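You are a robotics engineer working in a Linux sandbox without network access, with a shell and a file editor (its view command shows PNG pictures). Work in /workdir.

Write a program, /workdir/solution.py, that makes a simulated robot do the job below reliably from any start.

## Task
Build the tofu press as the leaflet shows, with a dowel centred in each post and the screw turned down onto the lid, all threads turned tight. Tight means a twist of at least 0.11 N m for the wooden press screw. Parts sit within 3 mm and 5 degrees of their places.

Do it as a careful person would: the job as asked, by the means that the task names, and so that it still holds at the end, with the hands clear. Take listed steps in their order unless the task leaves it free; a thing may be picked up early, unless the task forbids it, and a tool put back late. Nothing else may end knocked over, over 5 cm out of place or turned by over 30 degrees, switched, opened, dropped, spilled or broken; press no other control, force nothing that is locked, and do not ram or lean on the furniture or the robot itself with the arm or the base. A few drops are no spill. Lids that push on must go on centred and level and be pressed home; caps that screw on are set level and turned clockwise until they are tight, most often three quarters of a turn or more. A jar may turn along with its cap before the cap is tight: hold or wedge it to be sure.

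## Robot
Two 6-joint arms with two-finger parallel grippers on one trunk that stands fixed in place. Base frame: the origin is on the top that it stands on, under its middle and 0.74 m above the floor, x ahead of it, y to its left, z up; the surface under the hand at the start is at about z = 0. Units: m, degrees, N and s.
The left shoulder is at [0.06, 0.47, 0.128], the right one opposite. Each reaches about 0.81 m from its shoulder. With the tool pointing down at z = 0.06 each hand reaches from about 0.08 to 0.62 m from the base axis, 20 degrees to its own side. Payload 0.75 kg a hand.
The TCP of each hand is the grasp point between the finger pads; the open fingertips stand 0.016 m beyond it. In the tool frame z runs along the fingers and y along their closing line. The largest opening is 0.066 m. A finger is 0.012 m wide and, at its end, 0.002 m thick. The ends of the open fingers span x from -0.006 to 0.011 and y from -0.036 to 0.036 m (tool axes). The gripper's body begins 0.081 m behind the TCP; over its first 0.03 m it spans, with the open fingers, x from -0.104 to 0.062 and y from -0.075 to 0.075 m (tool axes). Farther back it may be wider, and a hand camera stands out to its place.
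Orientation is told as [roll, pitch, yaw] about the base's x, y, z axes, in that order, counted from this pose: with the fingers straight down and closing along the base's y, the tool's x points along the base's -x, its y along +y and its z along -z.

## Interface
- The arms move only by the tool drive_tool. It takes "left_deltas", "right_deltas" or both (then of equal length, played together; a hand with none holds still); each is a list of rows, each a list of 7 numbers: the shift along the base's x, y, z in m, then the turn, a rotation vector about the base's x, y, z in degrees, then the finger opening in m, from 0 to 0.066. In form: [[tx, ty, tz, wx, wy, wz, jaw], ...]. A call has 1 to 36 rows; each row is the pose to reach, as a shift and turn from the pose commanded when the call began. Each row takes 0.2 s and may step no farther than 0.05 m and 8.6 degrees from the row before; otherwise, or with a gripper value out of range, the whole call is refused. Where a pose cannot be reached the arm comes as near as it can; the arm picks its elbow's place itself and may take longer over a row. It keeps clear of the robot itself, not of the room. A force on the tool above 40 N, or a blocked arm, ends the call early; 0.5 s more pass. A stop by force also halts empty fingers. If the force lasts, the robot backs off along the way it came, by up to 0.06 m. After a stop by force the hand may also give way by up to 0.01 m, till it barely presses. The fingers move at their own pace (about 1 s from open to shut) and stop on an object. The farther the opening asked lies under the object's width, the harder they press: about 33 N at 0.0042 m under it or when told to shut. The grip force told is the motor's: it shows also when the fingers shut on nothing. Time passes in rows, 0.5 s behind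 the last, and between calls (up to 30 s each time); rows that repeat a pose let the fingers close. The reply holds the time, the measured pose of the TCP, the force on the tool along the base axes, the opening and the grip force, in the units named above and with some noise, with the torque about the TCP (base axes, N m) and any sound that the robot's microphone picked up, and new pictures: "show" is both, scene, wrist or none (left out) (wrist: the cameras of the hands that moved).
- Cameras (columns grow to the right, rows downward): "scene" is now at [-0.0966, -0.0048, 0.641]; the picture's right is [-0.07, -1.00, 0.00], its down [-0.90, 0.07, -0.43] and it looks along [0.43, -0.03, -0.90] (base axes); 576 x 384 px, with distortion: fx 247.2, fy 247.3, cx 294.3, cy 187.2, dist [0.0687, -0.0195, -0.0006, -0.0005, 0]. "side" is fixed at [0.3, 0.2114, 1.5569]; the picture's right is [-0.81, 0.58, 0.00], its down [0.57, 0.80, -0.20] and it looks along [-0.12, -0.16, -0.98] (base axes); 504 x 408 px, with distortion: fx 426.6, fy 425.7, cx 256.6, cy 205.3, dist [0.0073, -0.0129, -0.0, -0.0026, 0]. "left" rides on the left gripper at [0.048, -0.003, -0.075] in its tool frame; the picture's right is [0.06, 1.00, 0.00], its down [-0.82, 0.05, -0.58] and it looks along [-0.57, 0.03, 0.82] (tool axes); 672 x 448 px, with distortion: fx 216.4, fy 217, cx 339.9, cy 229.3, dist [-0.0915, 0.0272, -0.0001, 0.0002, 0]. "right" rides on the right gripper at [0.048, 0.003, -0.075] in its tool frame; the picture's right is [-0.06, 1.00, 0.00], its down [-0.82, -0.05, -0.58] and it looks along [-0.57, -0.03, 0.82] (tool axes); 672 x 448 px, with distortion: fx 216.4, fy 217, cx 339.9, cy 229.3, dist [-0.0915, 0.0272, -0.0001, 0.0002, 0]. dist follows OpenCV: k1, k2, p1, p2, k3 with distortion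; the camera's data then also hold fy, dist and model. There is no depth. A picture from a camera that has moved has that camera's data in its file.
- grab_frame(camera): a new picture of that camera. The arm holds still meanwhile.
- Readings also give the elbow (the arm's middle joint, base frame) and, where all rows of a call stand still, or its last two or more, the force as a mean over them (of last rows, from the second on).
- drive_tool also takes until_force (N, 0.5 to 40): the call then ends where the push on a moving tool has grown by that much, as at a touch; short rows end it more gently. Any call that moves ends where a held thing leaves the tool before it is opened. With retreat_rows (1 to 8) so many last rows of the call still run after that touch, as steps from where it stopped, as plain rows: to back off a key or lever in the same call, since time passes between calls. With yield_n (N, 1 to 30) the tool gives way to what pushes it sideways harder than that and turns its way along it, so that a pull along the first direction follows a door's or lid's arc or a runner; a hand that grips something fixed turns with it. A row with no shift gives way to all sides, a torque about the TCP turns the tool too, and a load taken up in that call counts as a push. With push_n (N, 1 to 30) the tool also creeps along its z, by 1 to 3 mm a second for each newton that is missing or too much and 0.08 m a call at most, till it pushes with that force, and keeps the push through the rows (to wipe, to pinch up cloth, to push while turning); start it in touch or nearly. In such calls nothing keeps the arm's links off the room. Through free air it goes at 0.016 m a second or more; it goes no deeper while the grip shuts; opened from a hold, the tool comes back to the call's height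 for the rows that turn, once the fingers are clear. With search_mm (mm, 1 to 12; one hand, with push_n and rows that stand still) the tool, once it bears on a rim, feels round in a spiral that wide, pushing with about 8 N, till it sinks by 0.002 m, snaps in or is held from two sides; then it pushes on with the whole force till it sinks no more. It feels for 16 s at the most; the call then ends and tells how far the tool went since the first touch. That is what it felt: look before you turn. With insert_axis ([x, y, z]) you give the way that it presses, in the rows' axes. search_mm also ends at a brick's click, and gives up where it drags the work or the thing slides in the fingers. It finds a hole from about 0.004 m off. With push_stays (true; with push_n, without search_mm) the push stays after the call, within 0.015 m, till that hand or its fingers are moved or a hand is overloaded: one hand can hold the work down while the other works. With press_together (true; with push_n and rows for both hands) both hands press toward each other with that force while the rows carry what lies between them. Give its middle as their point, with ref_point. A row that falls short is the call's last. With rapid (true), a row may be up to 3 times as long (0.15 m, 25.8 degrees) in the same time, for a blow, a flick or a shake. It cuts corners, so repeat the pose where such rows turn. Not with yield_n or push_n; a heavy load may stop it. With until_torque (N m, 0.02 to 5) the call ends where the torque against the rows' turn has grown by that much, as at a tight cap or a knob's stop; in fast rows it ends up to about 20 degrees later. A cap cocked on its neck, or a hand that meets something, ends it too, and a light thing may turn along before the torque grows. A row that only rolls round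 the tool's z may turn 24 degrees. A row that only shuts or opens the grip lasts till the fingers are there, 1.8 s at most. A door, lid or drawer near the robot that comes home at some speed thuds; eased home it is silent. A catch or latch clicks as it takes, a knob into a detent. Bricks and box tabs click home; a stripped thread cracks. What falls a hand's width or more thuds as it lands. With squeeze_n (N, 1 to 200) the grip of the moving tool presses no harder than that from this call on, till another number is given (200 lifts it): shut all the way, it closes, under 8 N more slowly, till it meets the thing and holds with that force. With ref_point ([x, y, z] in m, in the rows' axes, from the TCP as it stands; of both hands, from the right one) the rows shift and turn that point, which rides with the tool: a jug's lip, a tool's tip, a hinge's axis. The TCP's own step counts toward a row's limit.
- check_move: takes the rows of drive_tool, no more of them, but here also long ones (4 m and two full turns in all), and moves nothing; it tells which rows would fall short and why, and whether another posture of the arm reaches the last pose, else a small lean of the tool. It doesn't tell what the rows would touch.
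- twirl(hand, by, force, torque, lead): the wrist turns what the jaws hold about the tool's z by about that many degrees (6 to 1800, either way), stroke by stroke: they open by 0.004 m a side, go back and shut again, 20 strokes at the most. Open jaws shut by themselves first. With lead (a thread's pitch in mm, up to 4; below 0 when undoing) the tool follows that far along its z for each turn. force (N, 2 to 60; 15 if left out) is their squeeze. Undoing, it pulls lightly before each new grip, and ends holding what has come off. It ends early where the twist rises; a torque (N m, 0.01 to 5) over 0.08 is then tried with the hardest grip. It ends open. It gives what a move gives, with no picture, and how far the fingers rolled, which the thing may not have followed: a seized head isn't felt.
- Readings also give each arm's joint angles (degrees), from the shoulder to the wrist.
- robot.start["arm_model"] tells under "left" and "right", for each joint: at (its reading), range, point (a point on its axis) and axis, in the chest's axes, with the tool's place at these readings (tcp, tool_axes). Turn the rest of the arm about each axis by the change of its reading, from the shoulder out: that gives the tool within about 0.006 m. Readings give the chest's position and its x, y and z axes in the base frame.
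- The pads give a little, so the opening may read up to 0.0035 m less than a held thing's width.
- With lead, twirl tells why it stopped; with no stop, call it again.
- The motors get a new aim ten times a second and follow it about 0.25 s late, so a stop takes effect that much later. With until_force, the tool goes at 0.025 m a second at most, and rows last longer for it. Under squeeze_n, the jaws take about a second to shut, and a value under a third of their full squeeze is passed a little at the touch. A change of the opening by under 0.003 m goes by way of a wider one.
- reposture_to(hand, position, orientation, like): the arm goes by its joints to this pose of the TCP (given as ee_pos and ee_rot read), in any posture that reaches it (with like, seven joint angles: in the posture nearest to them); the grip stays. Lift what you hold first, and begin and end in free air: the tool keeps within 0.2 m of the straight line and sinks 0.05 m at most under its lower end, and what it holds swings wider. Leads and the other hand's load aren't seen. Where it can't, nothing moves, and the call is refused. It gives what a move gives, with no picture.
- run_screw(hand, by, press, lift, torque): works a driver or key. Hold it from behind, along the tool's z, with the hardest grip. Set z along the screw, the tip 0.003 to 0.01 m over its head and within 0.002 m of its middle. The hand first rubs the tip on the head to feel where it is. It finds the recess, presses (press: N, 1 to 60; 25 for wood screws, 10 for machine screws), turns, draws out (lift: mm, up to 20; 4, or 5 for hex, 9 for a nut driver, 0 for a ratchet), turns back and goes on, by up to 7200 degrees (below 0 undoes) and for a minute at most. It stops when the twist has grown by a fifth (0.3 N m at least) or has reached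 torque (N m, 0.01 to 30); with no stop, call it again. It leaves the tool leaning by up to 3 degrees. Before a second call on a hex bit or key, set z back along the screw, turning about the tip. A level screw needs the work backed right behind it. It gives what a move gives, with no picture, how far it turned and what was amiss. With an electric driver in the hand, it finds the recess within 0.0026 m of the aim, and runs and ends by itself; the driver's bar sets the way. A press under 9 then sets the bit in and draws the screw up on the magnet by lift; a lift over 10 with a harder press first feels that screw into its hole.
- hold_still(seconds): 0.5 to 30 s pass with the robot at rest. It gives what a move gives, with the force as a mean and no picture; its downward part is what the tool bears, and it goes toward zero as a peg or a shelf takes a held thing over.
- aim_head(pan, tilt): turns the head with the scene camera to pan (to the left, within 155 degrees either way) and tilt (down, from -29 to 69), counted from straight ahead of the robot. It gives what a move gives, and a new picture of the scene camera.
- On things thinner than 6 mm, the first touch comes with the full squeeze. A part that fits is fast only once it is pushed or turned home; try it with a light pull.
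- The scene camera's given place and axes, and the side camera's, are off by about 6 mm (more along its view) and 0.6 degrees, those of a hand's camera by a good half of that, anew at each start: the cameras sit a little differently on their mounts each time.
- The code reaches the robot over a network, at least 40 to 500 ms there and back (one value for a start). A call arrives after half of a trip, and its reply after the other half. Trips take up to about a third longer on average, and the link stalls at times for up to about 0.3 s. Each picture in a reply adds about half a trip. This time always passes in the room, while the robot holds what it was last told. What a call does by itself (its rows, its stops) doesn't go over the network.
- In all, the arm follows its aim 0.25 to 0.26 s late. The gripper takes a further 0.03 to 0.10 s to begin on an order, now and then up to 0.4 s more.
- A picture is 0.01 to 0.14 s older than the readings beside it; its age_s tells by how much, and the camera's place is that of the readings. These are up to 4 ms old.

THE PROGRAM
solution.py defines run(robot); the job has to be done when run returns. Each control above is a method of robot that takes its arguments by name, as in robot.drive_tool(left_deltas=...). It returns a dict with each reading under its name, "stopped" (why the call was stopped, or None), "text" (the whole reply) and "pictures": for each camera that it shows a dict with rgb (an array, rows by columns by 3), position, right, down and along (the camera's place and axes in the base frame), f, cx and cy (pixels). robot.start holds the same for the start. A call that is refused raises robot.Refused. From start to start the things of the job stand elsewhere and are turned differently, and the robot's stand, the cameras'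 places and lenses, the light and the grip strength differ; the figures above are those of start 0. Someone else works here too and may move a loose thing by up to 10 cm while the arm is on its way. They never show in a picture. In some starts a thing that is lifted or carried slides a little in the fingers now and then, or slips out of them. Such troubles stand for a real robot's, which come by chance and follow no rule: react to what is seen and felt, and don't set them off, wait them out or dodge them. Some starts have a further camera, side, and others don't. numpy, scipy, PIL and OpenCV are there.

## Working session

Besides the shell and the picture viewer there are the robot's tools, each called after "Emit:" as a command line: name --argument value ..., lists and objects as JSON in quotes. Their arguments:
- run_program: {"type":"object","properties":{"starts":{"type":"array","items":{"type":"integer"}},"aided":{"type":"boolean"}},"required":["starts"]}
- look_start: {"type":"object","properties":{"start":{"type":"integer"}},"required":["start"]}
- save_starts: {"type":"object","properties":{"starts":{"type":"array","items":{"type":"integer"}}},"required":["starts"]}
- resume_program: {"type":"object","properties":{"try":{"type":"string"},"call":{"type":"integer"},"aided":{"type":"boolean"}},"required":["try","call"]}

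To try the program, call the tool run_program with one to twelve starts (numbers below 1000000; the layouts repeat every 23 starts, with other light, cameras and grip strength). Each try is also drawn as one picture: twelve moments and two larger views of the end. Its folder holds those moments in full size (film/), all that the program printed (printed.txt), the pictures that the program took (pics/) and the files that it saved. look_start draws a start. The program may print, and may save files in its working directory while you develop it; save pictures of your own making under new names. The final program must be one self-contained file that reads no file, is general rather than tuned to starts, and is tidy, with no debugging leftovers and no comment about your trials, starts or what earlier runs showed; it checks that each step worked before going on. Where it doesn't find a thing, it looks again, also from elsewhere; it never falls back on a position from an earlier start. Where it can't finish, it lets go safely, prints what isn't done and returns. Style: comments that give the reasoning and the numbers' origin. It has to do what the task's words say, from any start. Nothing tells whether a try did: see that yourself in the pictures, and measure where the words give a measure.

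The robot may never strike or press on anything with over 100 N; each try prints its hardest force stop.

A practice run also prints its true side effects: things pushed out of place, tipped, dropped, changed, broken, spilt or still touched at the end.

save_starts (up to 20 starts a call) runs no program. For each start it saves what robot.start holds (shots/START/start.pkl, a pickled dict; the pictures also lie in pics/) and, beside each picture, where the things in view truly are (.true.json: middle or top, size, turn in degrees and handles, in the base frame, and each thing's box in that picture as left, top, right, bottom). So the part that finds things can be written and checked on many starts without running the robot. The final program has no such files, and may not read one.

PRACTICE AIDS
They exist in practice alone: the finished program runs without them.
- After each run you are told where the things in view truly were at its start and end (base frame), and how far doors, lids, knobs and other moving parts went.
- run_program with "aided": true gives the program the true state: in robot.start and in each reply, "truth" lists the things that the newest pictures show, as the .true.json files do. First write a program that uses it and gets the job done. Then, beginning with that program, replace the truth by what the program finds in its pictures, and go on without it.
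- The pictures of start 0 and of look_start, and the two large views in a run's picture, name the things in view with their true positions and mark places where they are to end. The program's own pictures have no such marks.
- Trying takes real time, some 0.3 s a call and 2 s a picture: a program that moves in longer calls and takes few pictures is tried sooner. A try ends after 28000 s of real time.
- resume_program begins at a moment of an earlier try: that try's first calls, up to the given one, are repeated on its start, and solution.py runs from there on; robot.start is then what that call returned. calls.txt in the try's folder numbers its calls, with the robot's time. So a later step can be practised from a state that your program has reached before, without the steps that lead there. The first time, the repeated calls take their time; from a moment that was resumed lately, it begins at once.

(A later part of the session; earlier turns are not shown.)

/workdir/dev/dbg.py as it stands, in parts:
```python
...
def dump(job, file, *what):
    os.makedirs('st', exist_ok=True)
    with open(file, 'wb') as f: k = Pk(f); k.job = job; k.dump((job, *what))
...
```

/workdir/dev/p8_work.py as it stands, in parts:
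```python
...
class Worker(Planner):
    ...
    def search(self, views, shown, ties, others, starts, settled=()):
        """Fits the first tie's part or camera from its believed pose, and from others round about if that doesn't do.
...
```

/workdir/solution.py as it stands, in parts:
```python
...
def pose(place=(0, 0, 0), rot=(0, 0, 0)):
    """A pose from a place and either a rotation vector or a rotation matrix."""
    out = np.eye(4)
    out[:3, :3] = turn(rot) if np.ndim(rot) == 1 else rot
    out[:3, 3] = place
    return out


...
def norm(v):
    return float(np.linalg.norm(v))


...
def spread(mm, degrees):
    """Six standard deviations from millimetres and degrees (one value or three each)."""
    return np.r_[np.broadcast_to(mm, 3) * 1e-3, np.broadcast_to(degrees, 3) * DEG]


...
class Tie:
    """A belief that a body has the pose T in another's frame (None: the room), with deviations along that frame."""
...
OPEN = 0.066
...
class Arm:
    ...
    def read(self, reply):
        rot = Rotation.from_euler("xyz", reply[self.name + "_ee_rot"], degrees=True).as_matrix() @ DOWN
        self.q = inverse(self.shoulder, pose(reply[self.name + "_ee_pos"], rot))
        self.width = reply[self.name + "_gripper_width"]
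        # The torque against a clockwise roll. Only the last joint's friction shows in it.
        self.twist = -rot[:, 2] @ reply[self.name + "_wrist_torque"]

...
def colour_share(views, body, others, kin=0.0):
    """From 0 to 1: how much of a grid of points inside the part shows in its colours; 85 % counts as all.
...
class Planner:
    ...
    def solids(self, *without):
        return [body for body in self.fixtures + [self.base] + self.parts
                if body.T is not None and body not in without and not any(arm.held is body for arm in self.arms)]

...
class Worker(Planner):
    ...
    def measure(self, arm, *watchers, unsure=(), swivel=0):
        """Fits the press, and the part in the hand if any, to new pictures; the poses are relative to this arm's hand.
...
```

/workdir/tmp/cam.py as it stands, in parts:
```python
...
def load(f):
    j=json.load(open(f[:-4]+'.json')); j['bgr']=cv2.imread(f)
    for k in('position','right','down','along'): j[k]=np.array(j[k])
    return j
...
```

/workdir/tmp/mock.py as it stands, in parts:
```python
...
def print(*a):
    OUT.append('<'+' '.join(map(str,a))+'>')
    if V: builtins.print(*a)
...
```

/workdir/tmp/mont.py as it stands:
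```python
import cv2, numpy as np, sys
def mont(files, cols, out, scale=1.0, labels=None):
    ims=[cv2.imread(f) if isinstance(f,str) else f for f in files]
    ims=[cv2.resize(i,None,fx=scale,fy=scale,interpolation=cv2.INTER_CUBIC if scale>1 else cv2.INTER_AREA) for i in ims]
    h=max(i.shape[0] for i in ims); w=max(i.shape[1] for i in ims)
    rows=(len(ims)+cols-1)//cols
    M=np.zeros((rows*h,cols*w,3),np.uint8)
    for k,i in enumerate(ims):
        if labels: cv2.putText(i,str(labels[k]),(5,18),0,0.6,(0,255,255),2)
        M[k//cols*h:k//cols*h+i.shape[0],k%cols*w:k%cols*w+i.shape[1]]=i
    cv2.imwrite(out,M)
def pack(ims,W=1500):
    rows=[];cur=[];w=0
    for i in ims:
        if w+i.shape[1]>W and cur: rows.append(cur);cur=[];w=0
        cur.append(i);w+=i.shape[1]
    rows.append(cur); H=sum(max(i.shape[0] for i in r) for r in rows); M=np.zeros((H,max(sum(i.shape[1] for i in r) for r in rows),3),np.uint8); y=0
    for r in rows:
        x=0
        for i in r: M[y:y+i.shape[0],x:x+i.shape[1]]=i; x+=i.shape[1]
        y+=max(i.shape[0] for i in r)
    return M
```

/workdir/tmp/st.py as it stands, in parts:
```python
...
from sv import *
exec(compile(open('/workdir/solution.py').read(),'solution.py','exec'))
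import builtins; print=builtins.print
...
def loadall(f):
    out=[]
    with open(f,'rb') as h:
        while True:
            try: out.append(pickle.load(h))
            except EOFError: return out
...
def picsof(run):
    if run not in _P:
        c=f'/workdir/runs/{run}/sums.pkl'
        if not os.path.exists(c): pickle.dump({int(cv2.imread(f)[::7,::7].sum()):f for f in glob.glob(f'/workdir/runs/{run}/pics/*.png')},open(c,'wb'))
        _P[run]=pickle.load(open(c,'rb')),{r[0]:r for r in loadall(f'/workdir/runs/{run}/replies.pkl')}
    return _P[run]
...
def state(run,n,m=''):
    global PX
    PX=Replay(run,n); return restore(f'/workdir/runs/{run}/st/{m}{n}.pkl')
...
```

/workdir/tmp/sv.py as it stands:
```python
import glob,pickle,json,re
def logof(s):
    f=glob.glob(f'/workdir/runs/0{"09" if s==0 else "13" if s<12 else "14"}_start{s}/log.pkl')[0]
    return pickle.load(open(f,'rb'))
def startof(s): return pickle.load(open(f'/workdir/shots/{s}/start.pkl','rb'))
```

View /workdir/tmp/a.png

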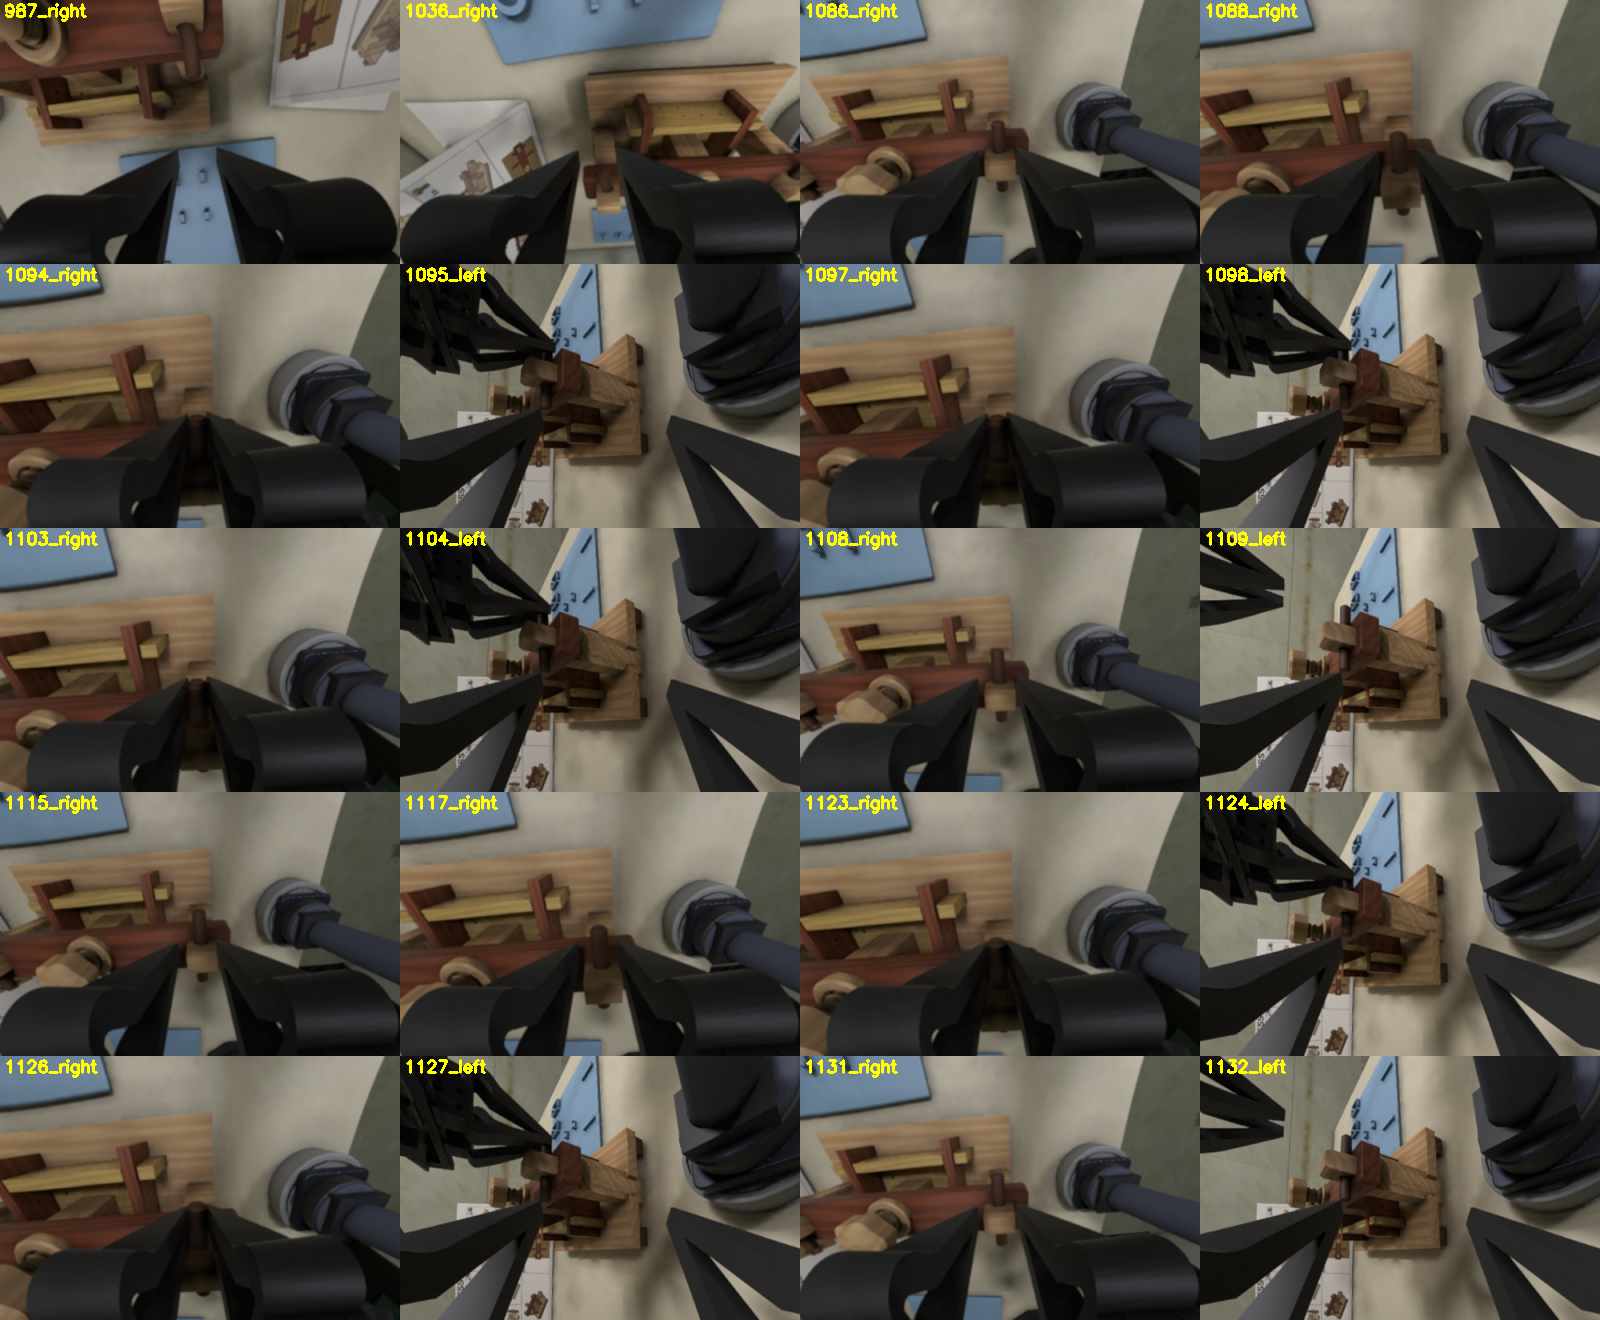

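```bash
cd /workdir/tmp; cat > h20.py <<'E'
import re,sys,glob
for d in sorted(sum((glob.glob(f'/workdir/runs/{r}_start*') for r in sys.argv[1:]),[])):
    out=[];on=False
    for l in open(d+'/log.txt'):
        l=l.replace('np.float64','')
        num=lambda s:[float(x) for x in re.findall(r'-?\d+\.?\d*',s)]
        if 'REFIT dowel' in l: on=True; out.append('\n   '+l.split()[0]+' RE'+l.split()[4])
        elif 'MARK' in l: on=False
        if 'PLAN screw' in l: out.append('\n   SCREW')
        if 'POKE' in l: out.append('POKE')
        if 'SEAT dowel' in l:
            m=re.search(r'dowel (\S+) \[(.*?)\] err \[(.*?)\]',l)
            if m: out.append(('s' if on else '\n   V')+f'{num(m[2])[1]:+.1f}(e{num(m[3])[1]:+.0f},q{m[1][1:]})')
        if on and ' watch ' in l: out.append('w'+l.split()[4])
        if on and '  off ' in l:
            m=re.search(r'\] (\S+) err \[(.*?)\]',l)
            if m: out.append(f'[{float(m[1]):+.1f}e{num(m[2])[1]:+.0f}]')
    print(d[-12:],*out)
E
python3 h20.py 033 | cut -c1-170
```

```text
033_start123 
   V-22.3(e-1,q.78) 
   476 RE1 s-21.2(e-2,q.58) s-20.8(e-2,q.64) w1.07 [+24.7e+0] [+12.0e-0] [+0.7e-0] s+0.1(e-0,q.69) 
   V-19.9(e-0,q.67) 
   541 RE1 s-19.4(e-1,q.68) s-19.5(e-0,q.68) w1.04 [+19.9e-0] [+15.3e-0] [-3.0e-0] [+0.1e-1] s-0.1(e-1,q.73) 
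   SCREW 
   697 RE1 s-3.3(e+0,q.63) s-4.0(e+1,q.61) s-2.4(e-1,q.58) w1.11 [+2.5e-1] [+0.6e-1] s-1.1(e+0,q.74) 
   722 RE1 s-0.6(e-0,q.59) s-0.6(e-0,q.61) w1.11 [+0.2e-1] [-3.8e-5] [-1.3e-5] [+1.5e-2] [+1.0e-1] s-2.4(e+0,q.75) 
   760 RE1 s-4.4(e+2,q.6) s-2.4(e+0,q.58) w1.11 [+1.2e-1] [+0.6e-1] s-1.1(e+0,q.75) POKE POKE 
   V-1.1(e+0,q.69) 
   V-1.2(e-1,q.71) 
   811 RE1 s-0.7(e-1,q.68) s-0.7(e-1,q.71) w1.07 [+2.0e-1] [+0.5e-1] s-0.3(e-1,q.72)
033_start124 
   V-24.3(e-0,q.69) 
   553 RE1 s-23.5(e+0,q.62) s-22.9(e+1,q.57) w1.11 [+28.1e-3] [+9.8e-0] [-0.3e-0] s+1.8(e-0,q.72) 
   575 RE1 s-0.3(e-2,q.65) s+1.6(e-0,q.58) w1.11 [-1.8e-0] [-0.4e-1] s+0.3(e-1,q.74) 
   V-19.7(e-0,q.68) 
   674 RE1 s-19.5(e-0,q.59) s-19.4(e-0,q.59) w1.16 [+21.4e-1] [+14.4e+0] [+2.8e-0] [-2.3e+0] [-0.1e-0] s+2.5(e+1,q.72) 
   SCREW 
   831 RE0 s+1.5(e-1,q.67) s+1.3(e-2,q.7) s+1.4(e-1,q.69) w1.06 [-1.5e+0] [-2.3e-0] [-0.0e-1] s+0.9(e-1,q.73) POKE POKE 
   V-0.2(e-0,q.66) 
   V+0.8(e+0,q.63)
033_start125 
   V-23.5(e+1,q.77) 
   464 RE1 s-22.9(e+2,q.61) s-23.7(e+1,q.64) w1.11 [+24.1e+2] [+14.9e+2] [+0.0e+1] s+0.5(e+0,q.72) 
   V-20.3(e-0,q.73) 
   522 RE1 s-20.0(e+0,q.7) s-20.1(e-0,q.68) w1.02 [+19.9e-0] [+14.8e-0] [+1.2e-1] [-0.2e-1] s+0.7(e-1,q.78) 
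   SCREW 
   696 RE1 s-1.6(e-0,q.64) s-1.3(e-0,q.73) w1.1 [+1.2e-2] [+2.6e-2] [+0.4e-2] s-0.1(e-1,q.74) POKE POKE 
   745 RE1 s+0.1(e+1,q.65) s+0.7(e+2,q.57) w1.2 [-1.0e+2] [+2.8e+1] [+2.2e-0] [-2.3e+2] [+2.0e+0] s-0.5(e+1,q.7) 
   V-0.8(e+1,q.73) 
   V+0.1(e-1,q.7)
033_start126 
   V-21.8(e+1,q.8) 
   550 RE1 s-20.8(e-0,q.61) s-20.3(e-1,q.65) w1.09 [+22.1e+0] [+12.5e-1] [+1.0e-0] [-0.4e-0] s+0.2(e-0,q.74) 
   V-22.1(e+0,q.72) 
   618 RE1 s-22.6(e+1,q.66) s-22.0(e+0,q.7) w1.16 [+23.1e+1] [+12.9e-0] [+1.3e+1] [-0.3e+0] s+1.2(e-0,q.74) 
   SCREW 
   791 RE1 s-1.5(e+2,q.63) s-1.4(e+2,q.59) w1.13 [+1.6e+0] [+0.3e+0] s+0.2(e-0,q.65) POKE POKE 
   834 RE1 s-0.2(e+1,q.67) s+0.8(e+0,q.65) w1.13 [-1.4e-0] [+1.6e+1] [-0.1e+0] s-0.4(e+0,q.67) 
   V-0.4(e+0,q.71) 
   V-0.5(e+1,q.64)
033_start127 
   V-23.8(e-0,q.73) 
   703 RE1 s-22.8(e-1,q.61) s-23.2(e-1,q.65) w1.07 [+24.0e-1] [+14.0e+0] [+0.6e+0] s-0.1(e+0,q.74) 
   V-18.2(e-1,q.73) 
   760 RE1 s-17.8(e-1,q.71) s-18.5(e-0,q.7) w1.01 [+18.0e-0] [+16.1e-1] [+13.3e-1] [+3.9e+0] [-1.8e-1] [+0.1e-1] s+0.3(e-0,q.73) 
   SCREW 
   SCREW POKE 
   1022 RE0 s-0.2(e+1,q.54) s-0.1(e+1,q.56) w0.85 [-0.8e+1] [-0.9e+0] [-0.1e-0] s+1.9(e+0,q.61) POKE 
   V+1.7(e-1,q.73) 
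   V+0.3(e-0,q.7)
033_start128 
   V-21.7(e+2,q.78) 
   490 RE1 s-20.9(e+1,q.6) s-20.4(e+0,q.67) w1.11 [+22.4e+2] [+15.6e+4] [-4.9e+0] [-2.0e-0] [+1.1e+0] [-0.8e-1] s-1.9(e-0,q.64) 
   V-20.5(e-2,q.69) 
   564 RE1 s-21.1(e-2,q.7) s-21.3(e-2,q.72) w0.99 [+21.7e-1] [+14.8e-1] [+0.9e-1] [-1.4e-2] [-0.5e-2] s+0.9(e-1,q.78) 
   SCREW 
   731 RE1 s-6.0(e+3,q.65) s-5.0(e+2,q.63) s-3.2(e+0,q.62) w1.11 [+1.1e-2] [+0.4e-3] [-0.2e-2] [+0.9e-3] [+3.1e-1] s-5.3(e+0,q.59) 
   774 RE1 s-7.1(e+2,q.63) s-5.3(e+0,q.62) w1.12 [+5.6e+1] [+0.3e+0] s+0.2(e+1,q.69) POKE POKE 
   818 RE1 s-1.4(e+2,q.64) s+0.4(e+0,q.64) w1.11 [-0.9e-0] [+0.9e+1] [-0.3e+0] s+0.4(e+0,q.71) 
   V+0.1(e+1,q.71) 
   V-1.1(e-1,q.62)
033_start129 
   V-20.3(e+1,q.78) 
   525 RE1 s-19.7(e+1,q.59) s-19.4(e+2,q.67) w1.04 [+21.0e+0] [+12.8e+0] [+1.0e+0] [+0.7e-0] s+0.5(e-1,q.74) 
   V-21.8(e+0,q.7) 
   596 RE1 s-22.0(e+0,q.6) s-21.8(e+0,q.64) w1.12 [+22.5e-1] [+14.4e+0] [-2.7e+1] [+0.1e+1] s-2.5(e-0,q.65) 
   628 RE1 s-2.6(e-0,q.59) s-2.8(e-1,q.6) w1.13 [+2.3e-2] [+1.9e-2] [+0.8e-3] s+1.4(e-0,q.68) 
   SCREW 
   791 RE1 s+0.5(e+1,q.62) s+0.2(e+0,q.61) w1.13 [-2.3e+2] [+3.4e-1] [-0.3e+0] s+0.3(e+0,q.76) 
   818 RE1 s+0.5(e-2,q.63) s+2.4(e+0,q.63) w1.08 [-3.5e+1] [-1.0e+0] [-0.9e-0] s+0.4(e-1,q.62) POKE POKE 
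   V-0.1(e+0,q.67) 
   V+1.0(e-0,q.69)
033_start130 
   V-21.0(e+1,q.8) 
   482 RE1 s-19.7(e-0,q.58) s-19.5(e-0,q.67) w1.09 [+23.0e+0] [+13.5e+0] [+1.2e+0] [-0.6e+1] s+0.9(e+1,q.74) 
   V-21.6(e-1,q.71) 
   544 RE1 s-21.8(e-1,q.67) s-22.1(e-1,q.67) w1.18 [+23.8e+0] [+15.1e-1] [+0.9e-0] s+0.6(e-2,q.73) 
   SCREW 
   708 RE1 s+2.1(e+1,q.61) s+2.2(e+1,q.64) w1.13 [-2.6e+0] [+1.3e+1] [+0.9e+1] [-0.3e+1] s-0.0(e+1,q.65) 
   735 RE1 s-2.5(e-0,q.62) s-2.4(e-1,q.62) w1.18 [+3.0e+0] [+0.1e-2] [-2.6e-3] [-0.4e-4] s-2.3(e-1,q.68) POKE 
   781 RE1 s-2.2(e-1,q.63) s-2.2(e-1,q.61) w1.18 [+2.4e-0] [+2.0e-0] [+0.7e-1] s-1.2(e-1,q.69) POKE 
   V+0.2(e+1,q.73) 
   V-1.1(e-1,q.71)
```

```bash
cd /workdir; sed -n 1,73p dev/dbg.py | cut -c1-220; cat tmp/h5.py; sed -n 84,212p dev/p3_fit.py; grep -n "def colour_share" -A22 dev/p6_find.py; grep -n "^class Part" -A42 dev/p7_plan.py
```

```text
import pickle, time, os, traceback
np.set_printoptions(precision=2, suppress=True, linewidth=220)
class Proxy:
    def __init__(s, robot, n=0): s.__dict__.update(r=robot, n=n, t=0, start=robot.start, Refused=robot.Refused, last=None, seen={})
    def __getattr__(s, name):
        def call(**kw):
            s.n += 1; o = getattr(s.r, name)(**kw); s.t = o.get('time_s', s.t); s.last = o
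            if o.get('truth'): s.seen = {**{k: t for k, t in s.seen.items() if k[0] not in [x['name'] for x in o['truth']]}, **{(t['name'], i): t for i, t in enumerate(o['truth'])}}
            with open('replies.pkl', 'ab') as f: pickle.dump((s.n, name, {k: v for k, v in kw.items() if 'deltas' not in k}, {**o, 'pictures': {c: {**p, 'rgb': int(p['rgb'][::7, ::7, :3].sum())} for c, p in o.get('pictur
            if o.get('stopped') or o.get('sound') or o.get('sounds'): log('   !', name, o.get('stopped'), o.get('sound'), o.get('sounds'))
            return o
        return call
PX = None; SHOWN = [0]
def log(*a):
    s = f'{PX.n} {PX.t:.0f}s ' + ' '.join(str(x) for x in a)
    with open('log.txt', 'a') as f: f.write(s + '\n')
def mm(t): return '[' + ' '.join(f'{x:.1f}' for x in t[:3] * 1e3) + ' | ' + ' '.join(f'{x:.1f}' for x in t[3:] / DEG) + ']'
def truth(job, part):
    things = PX.seen.values() if hasattr(PX, 'seen') else []
    b = [t for t in things if 'base' in t['name']]; own = [t for t in things if part.name.split()[-1] == t['name'].split()[-1] and part.name.split()[0] in t['name']]
    if not b or not own: return ''
    B = pose(b[0]['centre'], b[0]['yaw'] * DEG * Z); B = B @ pose(rot=Z * math.pi * (B[:3, 0] @ job.base.T[:3, 0] < 0)); rel = (inv(job.base.T) @ part.T)[:3, 3]
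    return 'err ' + str(np.round(min((rel - apply(inv(B), t['centre']) for t in own), key=norm) * 1e3, 1))
def show(tag, views, bodies):
    ims = []
    for v in views:
        im = v.rgb[..., ::-1]; im = cv2.convertScaleAbs(im, alpha=230 / np.percentile(im, 99)); im = cv2.resize(im, None, fx=1.5, fy=1.5, interpolation=cv2.INTER_CUBIC)
        for b in bodies:
            e = Edges(v, b, bodies, 2)
            if not len(e.index): continue
            for p, k in zip(e.pixels, e.match(0.9)[1] / e.share): cv2.circle(im, tuple(int(x) for x in ((p + 0.5) * 1.5 - 0.5) * 16), 14, (0, 255, 0) if k > 0.4 else (255, 0, 255), -1, cv2.LINE_AA, 4)
        ims.append(im)
    os.makedirs('ov', exist_ok=True); cv2.imwrite(f'ov/{PX.n:04d}_{tag}.jpg', np.hstack(ims), [1, 85])
_follow = Arm.follow
def follow(self, path, pressing=False, **stops):
    r = dict(n=PX.n, h=self.name, q0=self.q, c0=self.command, path=path[-3:], first=path[0], held=self.held and self.held.name, pressing=pressing); _follow(self, path, pressing, **stops); r.update(q=self.q, c=self.comman
    with open('follow.pkl', 'ab') as f: pickle.dump(r, f)
Arm.follow = follow
class Pk(pickle.Pickler):
    def persistent_id(s, o):
        if o is PX: return 'robot'
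        if isinstance(o, type) and o.__name__ in globals() and globals()[o.__name__] is o and o.__module__ == Pk.__module__: return 'c:' + o.__name__
        if isinstance(o, Step): return 's:' + o.name
        if isinstance(o, HandView): return 'none'
        for p in s.job.parts + [s.job.base]:
            if o is p.shape or o is p.grasps: return 'none'
class Un(pickle.Unpickler):
    def persistent_load(s, k): return None if k == 'none' else PX if k == 'robot' else globals()[k[2:]] if k[0] == 'c' else next(x for x in STEPS if x.name == k[2:])
def dump(job, file, *what):
    os.makedirs('st', exist_ok=True)
    with open(file, 'wb') as f: k = Pk(f); k.job = job; k.dump((job, *what))
def restore(file):
    job, tag, args = Un(open(file, 'rb')).load(); base, fresh = make_parts(); fresh['base'] = [base]; job.fixtures[0].shape = room_shape()
    job.least_room = LEAST_ROOM
    for b in job.boards: b.shape = rack_board_shape() if b.T[1, 3] > 0 else cradle_board_shape()
    for p in job.parts + [job.base]: p.shape, p.grasps, p.refits, p.pushes = fresh[p.name][0].shape, fresh[p.name][0].grasps, getattr(p, 'refits', 0), getattr(p, 'pushes', 0)
    for a in job.arms:
        a.shyness = getattr(a, 'shyness', 0)
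        w, a.width = a.width, a.width if a.held else OPEN; a.view = HandView(a, pickle.load(open('/workdir/shots/0/start.pkl', 'rb'))['pictures'][a.name]); a.width = w
    return job, tag, args
def mark(job, tag, *args):
    log('MARK', tag); dump(job, f'st/{PX.n}.pkl', tag, args)
def traced(name):
    f = getattr(Worker, name)
    def g(self, *a, **k):
        if PX.r is not None: dump(self, f'st/{"i" if name == "inspect" else "m"}{PX.n}.pkl', name, a)
        return f(self, *a, **k)
    setattr(Worker, name, g)
for _n in ('measure', 'spot', 'see_grip', 'inspect'): traced(_n)
_print = print
def print(*a): log('PRINT', *a); _print(PX.n, *a)
import glob,re,sys,collections
import numpy as np
for run in sys.argv[1:]:
  for f in sorted(glob.glob(f'/workdir/runs/{run}_*/log.txt')):
    L=open(f).read().replace('np.float64','').splitlines()
    out=[]
    for i,l in enumerate(L):
        if '  off [' in l and 'err' in l:
            e=np.array([float(x) for x in re.search(r'err \[([^\]]*)\]',l).group(1).split()])
            fit=L[i-1]; q=re.findall(r'(\S+)\s+(\d\.\d\d)/',fit)
            if not q: continue
            name,qq=q[-1]
            if np.abs(e).max()>2.2 or float(qq)<0.55: out.append(f"{l.split()[0]}:{name}:{qq}:{np.abs(e).max():.1f}")
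    print(f.split('/')[-2],' '.join(out)[:260])
        a, b = (sight * shape.normal_a).sum(1), (sight * shape.normal_b).sum(1)
        # An edge shows where one of its faces does; a round part's only where just one of them does.
        index = np.flatnonzero(np.where(shape.smooth, a * b < 0, np.maximum(a, b) > 0.03))
        index = index[view.sees(apply(body.T, shape.points[index]), body, bodies)]
        pixels, _, slope = view.project(apply(body.T, shape.points[index]), True)
        along = (slope @ (shape.tangents[index] @ R.T)[..., None])[..., 0]
        length = np.linalg.norm(along, axis=1)
        along /= length[:, None] + 1e-9
        self.index, self.pixels, self.normals = index, pixels, along[:, ::-1] * [1, -1]
        # Points closer than 3 px share their pixels and count for less.
        self.share = np.minimum(length * shape.SPACING * 1e-3 / 3, 1)
        if len(index) == 0:
            self.offsets = self.strength = np.zeros((0, 1))
            return
        steps = np.arange(-reach - 2, reach + 3)
        grid = (pixels[:, None] + steps[:, None] * self.normals[:, None]).astype(np.float32)
        profile = sum(cv2.remap(view.rgb, grid + (k * along[:, None]).astype(np.float32), None, cv2.INTER_LINEAR,
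                                borderMode=cv2.BORDER_REPLICATE).astype(np.float32) for k in (-1.5, -0.5, 0.5, 1.5)) / 4
        step = (profile[:, 2:] - profile[:, :-2]) / 2
        grey = step.mean(2)
        # Grain and shade change mostly the brightness, so a change of hue weighs more.
        size = np.sqrt(grey ** 2 + 2 * ((step - grey[..., None]) ** 2).sum(2))
        left, mid, right = size[:, :-2], size[:, 1:-1], size[:, 2:]
        peak = (mid > left) & (mid >= right) & ~view.at(view.hidden, grid[:, 2:-2])
        self.offsets = steps[2:-2] + np.clip((left - right) / (2 * (left - 2 * mid + right) - 1e-6), -0.5, 0.5)
        # A step of 5 % of the brightness per pixel is a sure edge; grain and noise stay under half of that.
        contrast = mid / (profile[:, 2:-2].mean(2) + 30) / 0.05
        self.strength = peak * contrast ** 3 / (1 + contrast ** 3)

    def match(self, blur):
        """Each point's distance in pixels to the steps near it, its weight, and the distance's slope in the room."""
        points = apply(self.body.T, self.body.shape.points[self.index])
        pixels, _, slope = self.view.project(points, True)
        apart = self.offsets - ((pixels - self.pixels) * self.normals).sum(1)[:, None]
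        odds = self.strength * np.exp(-0.5 * (apart / blur) ** 2)
        total = odds.sum(1)
        return ((odds * apart).sum(1) / (total + 1e-9), self.share * total / (total + 0.15),
                (self.normals[:, None] @ slope)[:, 0], points)

    def information(self, origin):
        """How much these points would tell of a twist about the origin, were they all found to within a pixel."""
        _, _, slope, points = self.match(1)
        slope = np.c_[slope, np.cross(points - origin, slope)]
        return slope.T @ (self.share[:, None] * slope)

    def support(self, blur=0.9):
        """The share of the points that lie on an edge, and how many points there are."""
        count = self.share.sum()
        return (self.match(blur)[1].sum() * 1.15 / count if count else 0.0), count


class Tie:
    """A belief that a body has the pose T in another's frame (None: the room), with deviations along that frame."""

    def __init__(self, body, parent, T, deviations):
        self.body, self.parent, self.T = body, parent, T
        self.weight = np.diag(1 / deviations ** 2) if np.ndim(deviations) == 1 else inv(deviations)

    def miss(self):
        frame = np.eye(4) if self.parent is None else self.parent.T
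        own = np.kron(np.eye(2), frame[:3, :3].T)
        other = -own
        other[:3, 3:] = frame[:3, :3].T @ skew(self.body.T[:3, 3] - frame[:3, 3])
        return gap(inv(frame) @ self.body.T, self.T), [(self.body, own), (self.parent, other)]


class Fit:
    """Moves the tied bodies and cameras until the bodies' edges lie on the pictures' edges (Gauss-Newton).

    The search across each edge narrows from round to round; `others` only hide things.
    """

    def __init__(self, views, bodies, ties, others=(), reaches=(8, 4, 2)):
        self.ties, self.free = ties, list(dict.fromkeys(tie.body for tie in ties))
        self.slot = {body: slice(6 * k, 6 * k + 6) for k, body in enumerate(self.free)}
        solids = list(bodies) + list(others)
        for reach in reaches:
            self.edges = [Edges(view, body, solids, reach) for view in views for body in bodies
                          if view in self.slot or body in self.slot]
            self.edges = [edges for edges in self.edges if len(edges.index)]
            for blur in reach * np.array([0.6, 0.45, 0.35, 0.35]):
                self.step(max(blur, 0.8))

    def step(self, blur):
        size = 6 * len(self.free)
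        normal, pull = np.zeros((size, size)), np.zeros(size)

        def add(terms, weigh, wanted):
            terms = [(self.slot[body], slope) for body, slope in terms if body in self.slot]
            for rows, slope in terms:
                weighted = weigh(slope).T
                pull[rows] += weighted @ wanted
                for columns, other in terms:
                    normal[rows, columns] += weighted @ other

        for edges in self.edges:
            apart, weight, slope, points = edges.match(blur)
            # Neighbouring points err alike, hence a deviation well above a single step's.
            weight = weight[:, None] / (0.6 + 0.5 * blur) ** 2
            add([(body, sign * np.c_[slope, np.cross(points - body.T[:3, 3], slope)])
                 for body, sign in ((edges.body, 1), (edges.view, -1))], lambda s: weight * s, apart)
        for tie in self.ties:
            miss, terms = tie.miss()
            add(terms, lambda s: tie.weight @ s, -miss)
        change = np.linalg.solve(normal, pull)
        for body in self.free:
            body.nudge(change[self.slot[body]])

    def support(self, body=None, view=None):
        pairs = [edges.support() for edges in self.edges if body in (None, edges.body) and view in (None, edges.view)]
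        count = sum(n for _, n in pairs)
        return sum(share * n for share, n in pairs) / max(count, 1e-9), count

    def weakest(self, body):
        """The support for the body's place along the direction in which it has the least: a part slid along
        its length keeps its long edges on the picture's, but not its ends."""
        found, wanted = 1e-3 * np.eye(3), 1e-3 * np.eye(3)
        for edges in self.edges:
            if body in (None, edges.body):
                _, weight, slope, _ = edges.match(0.9)
                slope /= np.linalg.norm(slope, axis=1, keepdims=True)
                found += 1.15 * slope.T @ (weight[:, None] * slope)
                wanted += slope.T @ (edges.share[:, None] * slope)
        return float(np.linalg.eigvals(np.linalg.solve(wanted, found)).real.min())

    def quality(self, body=None):
        """From 0 to 1: how well a body's edges lie on the pictures', marked down where only few are in sight."""
        support, count = self.support(body)
        return (support + self.weakest(body)) / 2 * count / (count + 10) if count else 0.0
225:def colour_share(views, body, others, kin=0.0):
226-    """From 0 to 1: how much of a grid of points inside the part shows in its colours; 85 % counts as all.
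227-
228-    In the shade of a hand or of the press one wood looks like another, so there the other woods count by `kin`.
229-    """
230-    shape, grid = body.shape, np.mgrid[-0.7:0.8:0.7, -0.7:0.8:0.7, -0.7:0.8:0.7].reshape(3, -1).T
231-    points = apply(body.T, (shape.centres[:, None] + shape.halves[:, None] * grid).reshape(-1, 3))
232-    shown = np.concatenate([view.at(materials(view), view.project(points[view.sees(points, None, others)])[0])
233-                            for view in views])
234-    worth = np.where(np.isin(shown, shape.colours), 1, kin * (shown < BLUE))
235-    return min(1, worth.sum() / ((shown != UNKNOWN).sum() + 1) / 0.85)
236-
237-
238-def best_views(views, place, count):
239-    """The nearest pictures that show a place."""
240-    clear = [view for view in views if view.sees(place[None], None, ())[0]]
241-    return sorted(clear, key=lambda view: norm(view.T[:3, 3] - place))[:count]
242-
243-
244-class Sighting:
245-    """A part fitted from a guess: its pose, how well edges and colours agree (0 to 1), how much edge it explains."""
246-
247-    def __init__(self, views, shape, guess, others, deviations=spread(10, 8), reaches=(8, 4, 2), exposed=0.4):
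86:class Part(Body):
87-    """A part of the press. In the base's frame, `place` is where it belongs and `seat` where it sits once it is
88-    fitted; `grip` is its pose in the tool's frame while it is held."""
89-
90-    def __init__(self, name, shape, ways):
91-        super().__init__(None, shape)
92-        self.name, self.grasps, self.place, self.seat, self.grip = name, ways, np.eye(4), None, None
93-        self.has_sat, self.refits, self.pushes = False, 0, 0
94-
95-    def stance(self):
96-        """The turn from upright that lays the part on the face that is now nearest to the table."""
97-        up = np.eye(3)[np.abs(self.T[2, :3]).argmax()]
98-        up = up * np.sign(self.T[2, :3] @ up)
99-        return turn(unit(np.cross(up, Z)) * math.pi / 2) if abs(up[2]) < 1 else turn(X * math.pi * (up[2] < 0))
100-
101-    def level(self):
102-        """A dowel's roll about its axis can't be seen, so its z is counted as up."""
103-        if self.name == "dowel" and self.T is not None:
104-            axis = self.T[:3, 1]
105-            across = unit(np.cross(axis, Z))
106-            self.T = pose(self.T[:3, 3], np.c_[across, axis, np.cross(across, axis)])
107-
108-
109-def make_parts():
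110-    """The base and the other parts, each kind under its name."""
111-    leans, around = (0, -15, 15, -30, 30, -45, 45), range(-135, 136, 15)
112-    base, long, short, lid = base_shape(), long_shape(), short_shape(), lid_shape()
113-    post, beam, dowel, screw = post_shape(), beam_shape(), dowel_shape(), screw_shape()
114-    # The base is dragged by the strip between a groove and its side.
115-    strip = [(x, y, 16) for x in (0, -30, 30, -60, 60) for y in (-67.9, 67.9)]
116-    # Once the groove is taken, the side in it serves instead, held low so that it doesn't tip.
117-    rims = [(x, y, z) for z in (24, 36) for x in (0, -25, 25) for y in (-45, 45)]
118-    # Flat faces touch the pads only at the tips, so those go low on a side, near the edge that has to find its groove.
119-    low = [(0, 0, -3), (20, 0, -3), (-20, 0, -3)]
120-    # A side that lies flat is taken by the tab beyond a notch, and stood up by leaning the hand the other way.
121-    long_tabs, short_tabs = [(-72.85, 0, 17), (72.85, 0, 17)], [(-57.85, 0, -11), (57.85, 0, -11)]
122-    # A short side's notches are shut at the top, so a finger gets into one only from well aside.
123-    aside = [tilt for tilt in around if abs(tilt) >= 45]
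124-    # A side that stands close to an arm's foot can be taken only by an upper corner.
125-    corners = [(x, 0, 12) for x in (-45, 45, -58, 58)]
126-    # The wrist's last joint turns the screw, so the two share their axis. The arm then has little reach to back off.
127-    coaxial = [Grasp(turn(a * Z) @ [-TIPS[0], 0, 0.02], turn(a * Z) @ Y, -Z, 0.0435, 0, True, 0.009, back=0.032)
128-               for a in np.arange(12) * 30 * DEG]
```

```bash
cd /workdir; ./build.sh; cp solution.py tmp/dbg_solution.py; cp final_034.py solution.py; cd tmp; sed -i "s#open('/workdir/solution.py')#open('/workdir/tmp/dbg_solution.py')#" st.py; grep -ln "workdir/solution.py" *.py | tr '\n' ' '; cat ../build.sh; cat > h21.py <<'E'
exec(open('/workdir/tmp/st.py').read())
import collections
def log(*a): pass
def show(*a): pass
os.chdir('/workdir/tmp')
def old(self,part,views):
    part.T, others = self.base.T @ part.seat, self.solids(part, *self.fixtures)
    q = self.search(views, [part], [Tie(part, None, part.T, spread(2, 2))], others, 16)
    return q*colour_share(views, part, others, 0.7)
def new(self,part,views):
    others, found = self.solids(part, *self.fixtures), []
    seats = [part.seat] + [part.place @ pose(by * Y - 0.0015*Z) for by in np.arange(-4, 5) * 0.006]
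    for k, seat in enumerate(seats):
        part.T = self.base.T @ seat
        q = self.search(views, [part], [Tie(part, None, part.T, spread(2, 2))], others, 2 if k else 16)
        found.append((q * colour_share(views, part, others, 0.7) - 0.03 * bool(k), part.T))
    q, part.T = max(found, key=lambda p:p[0])
    return q
res=[]
for s in sys.argv[1:]:
    run=f'033_start{s}'
    for n in sorted(int(os.path.basename(f)[1:-4]) for f in glob.glob(f'/workdir/runs/{run}/st/i*.pkl')):
        J,name,a=state(run,n,'i'); part=a[0]
        if part.name!='dowel': continue
        views=J.measure(*a[1:],unsure=[part]); tr=sum((picsof(run)[1][k][3].get('truth') or [] for k in range(n+1,n+len(a))),[])
        est=(J.base.T@part.seat)[:3,3]
        try: d,p=[min((np.array(t['centre']) for t in tr if k in t['name']),key=lambda c:norm((c-est)[:2])) for k in ('dowel','post')]
        except ValueError: continue
        post=min(J.kinds['post'],key=lambda q:norm((q.T[:3,3]-est)[:2])); ax=(J.base.T@part.place)[:3,1]; true=(d-p)@ax
        seat=part.seat; row=[]
        for sh in ((0,0,0),(0,7,0),(0,-7,0),(4,13,3)):
            for f in (old,new):
                part.seat=seat@pose(np.array(sh)*1e-3); q=f(J,part,views); row+=[((part.T-post.T)[:3,3]@ax-true)*1e3,q]
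        kind='two' if len(views)>1 else 'top' if a[1].jaw==OPEN else 'near'
        res.append((s,n,kind,true*1e3,row))
pickle.dump(res,open(f'h21_{sys.argv[1]}.pkl','wb'))
E
(timeout 550 python3 h21.py 123 124 125 126 2>&1 | tail -4 | cut -c1-200) & (time timeout 550 python3 h21.py 127 128 129 130 2>&1 | tail -4 | cut -c1-200); wait
cat > h22.py <<'E'
import pickle,glob,numpy as np
res=sum((pickle.load(open(f,'rb')) for f in glob.glob('h21_*.pkl')),[])
for kind in ('two','top','near'):
    A=np.array([r[4] for r in res if r[2]==kind]); print(kind,len(A))
    for i,sh in enumerate(('0','+7','-7','4,13,3')):
        print('  ',sh.ljust(7),' | '.join(f"{nm} rms {np.sqrt((A[:,4*i+j]**2).mean()):.2f} >2:{(abs(A[:,4*i+j])>2).sum()} >4:{(abs(A[:,4*i+j])>4).sum()} q<.45:{(A[:,4*i+j+1]<.45).sum()}" for nm,j in (('old',0),('new',2))))
E
python3 h22.py
```

```text
h6.py lint.py #!/bin/bash
# build.sh            debug build;  build.sh final   tidy build;  RESUME=runs/x/st/N.pkl build.sh
cd /workdir/dev
if [ "$1" = final ]; then cat p[1-9]_*.py | grep -v '#DBG' > ../solution.py
else (cat p[1-9]_*.py dbg.py; echo "RESUME = '${RESUME:+/workdir/$RESUME}'"; [ -n "$EXTRA" ] && cat $EXTRA) > ../solution.py; fi
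python3 -m py_compile ../solution.py
two 52
   0       old rms 0.78 >2:1 >4:0 q<.45:0 | new rms 0.78 >2:1 >4:0 q<.45:0
   +7      old rms 2.21 >2:4 >4:3 q<.45:1 | new rms 0.85 >2:1 >4:0 q<.45:0
   -7      old rms 1.46 >2:3 >4:1 q<.45:1 | new rms 0.84 >2:1 >4:0 q<.45:0
   4,13,3  old rms 12.09 >2:39 >4:38 q<.45:37 | new rms 0.85 >2:1 >4:0 q<.45:0
top 16
   0       old rms 0.61 >2:0 >4:0 q<.45:0 | new rms 0.61 >2:0 >4:0 q<.45:0
   +7      old rms 0.56 >2:0 >4:0 q<.45:0 | new rms 0.58 >2:0 >4:0 q<.45:0
   -7      old rms 0.82 >2:1 >4:0 q<.45:0 | new rms 0.58 >2:0 >4:0 q<.45:0
   4,13,3  old rms 12.31 >2:16 >4:15 q<.45:15 | new rms 0.58 >2:0 >4:0 q<.45:0
near 75
   0       old rms 1.05 >2:3 >4:0 q<.45:0 | new rms 1.07 >2:4 >4:0 q<.45:0
   +7      old rms 2.10 >2:21 >4:3 q<.45:1 | new rms 1.31 >2:10 >4:0 q<.45:0
   -7      old rms 4.91 >2:47 >4:30 q<.45:1 | new rms 2.56 >2:21 >4:8 q<.45:0
   4,13,3  old rms 12.63 >2:73 >4:71 q<.45:70 | new rms 1.62 >2:11 >4:1 q<.45:0
real	4m58.400s
user	4m52.291s
sys	0m0.792s
```

```bash
cd /workdir/tmp; grep -n "def home_in" -A75 ../dev/p4_arm.py | cut -c1-170; cat > h23.py <<'E'
exec(open('/workdir/tmp/st.py').read())
import re
rows=[]
for d in sorted(sum((glob.glob(f'/workdir/runs/{r}_start*') for r in sys.argv[1:]),[])):
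    R={r[0]:r for r in loadall(d+'/replies.pkl')}; L=open(d+'/log.txt').read().splitlines()
    for i,l in enumerate(L):
        if 'REFIT dowel' not in l: continue
        hand=('left','right')[int(l.split()[4])]; seg=[]
        for m in L[i+1:]:
            if 'MARK' in m: break
            seg.append(m)
        g=[int(m.split()[0]) for m in seg if 'at grasp' in m]; S=[int(m.split()[0]) for m in seg if 'SEAT dowel' in m]; O=[int(m.split()[0]) for m in seg if '  off ' in m]
        if not g or not O or S[-1]<g[0]: continue
        P=lambda n: np.array(R[n][3][hand+'_ee_pos'])
        def rel(n):
            tr=(R[n][3].get('truth') or [])+(R[n-1][3].get('truth') or []); c=[min((np.array(t['centre']) for t in tr if k in t['name']),key=lambda c:norm((c-P(g[0]))[:2])) for k in ('dowel','post')]
            return (c[0]-c[1])[1]*1e3
        try: a,b,c,e=rel(S[-2]),rel(O[0]),rel(O[-1]),rel(S[-1])
        except ValueError: continue
        if abs(a)>8: continue
        op=next(n for n in range(O[-1],S[-1]) if R[n][3][hand+'_gripper_width']>0.014)
        rows.append((a,b-a,(P(O[0])-P(g[0]))[1]*1e3,c-b,(P(O[-1])-P(O[0]))[1]*1e3,e-c,(P(op-1)-P(O[-1]))[1]*1e3,(P(op)-P(op-1))[1]*1e3,e,float(re.findall(r'-?\d+\.?\d*',l.split('[')[1])[1])))
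A=np.array(rows); print('before | close: dowel hand | move: dowel hand | release: dowel relax open | after | grasp'); print(np.round(A,1))
rms=lambda v: round(float(np.sqrt((v**2).mean())),2)
print('after',rms(A[:,8]),'close',rms(A[:,1]),'move',rms(A[:,3]-A[:,4]),'release',rms(A[:,5]),'blind',rms(A[:,8]-A[:,0]-A[:,4]))
E
timeout 300 python3 h23.py 031 032 033 2>&1 | tail -70 | cut -c1-120
```

```text
196:    def home_in(self, T):
197-        """Goes to a pose again and again, since friction leaves each move a millimetre or two off."""
198-        for k in range(4):
199-            self.line(T, 0.006)
200-            miss = gap(T, self.tool)
201-            log("   home", mm(miss))  #DBG
202-            if norm(miss[:3]) + 0.05 * norm(miss[3:]) < 0.001 + 0.0003 * k:
203-                break
204-
205-    def wind(self, by, pace, pitch, **stops):
206-        """Rolls the upright hand clockwise by `pace` a row, sinking along a thread's pitch."""
207-        start, angles = self.tool_at(self.aim), np.linspace(0, by, 1 + math.ceil(by / pace))[1:]
208-        poses = [shifted(start, -pitch * angle / (2 * math.pi) * Z) @ pose(rot=angle * Z) for angle in angles]
209-        if poses:
210-            self.follow(self.joints_for(np.array(poses)), True, **stops)
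211-
212-    def wound_back(self, poses):
213-        """Which of the poses leaves the last joint the most room to roll clockwise."""
214-        return int(np.argmin((self.joints_for(np.array(poses))[:, 5] - LOWEST[5] - 4 * DEG) % (2 * math.pi)))
215-
216-    def swing(self, corners):
217-        """Goes by the joints through a few postures."""
218-        path, last = [], self.q
219-        for q in corners:
220-            poses = self.tool_at(np.linspace(last, q, 8))
221-            steps = np.array([gap(B, A) for A, B in zip(poses, poses[1:])])
222-            count = np.maximum(np.linalg.norm(steps[:, :3], axis=1) / 0.034,
223-                               np.linalg.norm(steps[:, 3:], axis=1) / (6 * DEG))
224-            path += list(last + (q - last) * eased(math.ceil(count.sum()))[:, None])
225-            last = q
226-        self.follow(np.array(path))
227-
228-    def relax(self):
229-        """Takes the load off the joints, so that the hand doesn't jump when it lets go."""
230-        self.aim = self.q
231-        self.send([self.q - self.DROOP * moments(self.q)])
232-
233-    def grip(self, opening):
234-        self.jaw = min(opening, OPEN)
235-        self.send([self.command] * 2)
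236-
237-    def resync(self):
238-        """Rows count from the commanded pose, which no reading tells; going to the pose just read makes it known."""
239-        T = forward(self.shoulder, self.q)[0]
240-        angles = Rotation.from_matrix(T[:3, :3] @ DOWN).as_euler("xyz", degrees=True)
241-        self.command = self.aim = self.q
242-        try:
243-            self.read(self.robot.reposture_to(hand=self.name, position=T[:3, 3].tolist(), orientation=angles.tolist()))
244-        except self.robot.Refused:
245-            self.command = self.q - self.DROOP * moments(self.q)
Traceback (most recent call last):
  File "/workdir/tmp/h23.py", line 21, in <module>
    op=next(n for n in range(O[-1],S[-1]) if R[n][3][hand+'_gripper_width']>0.014)
  File "/workdir/tmp/h23.py", line 21, in <genexpr>
    op=next(n for n in range(O[-1],S[-1]) if R[n][3][hand+'_gripper_width']>0.014)
                                             ~~~~~~~^^^^^^^^^^^^^^^^^^^^^^^
KeyError: 'right_gripper_width'
```

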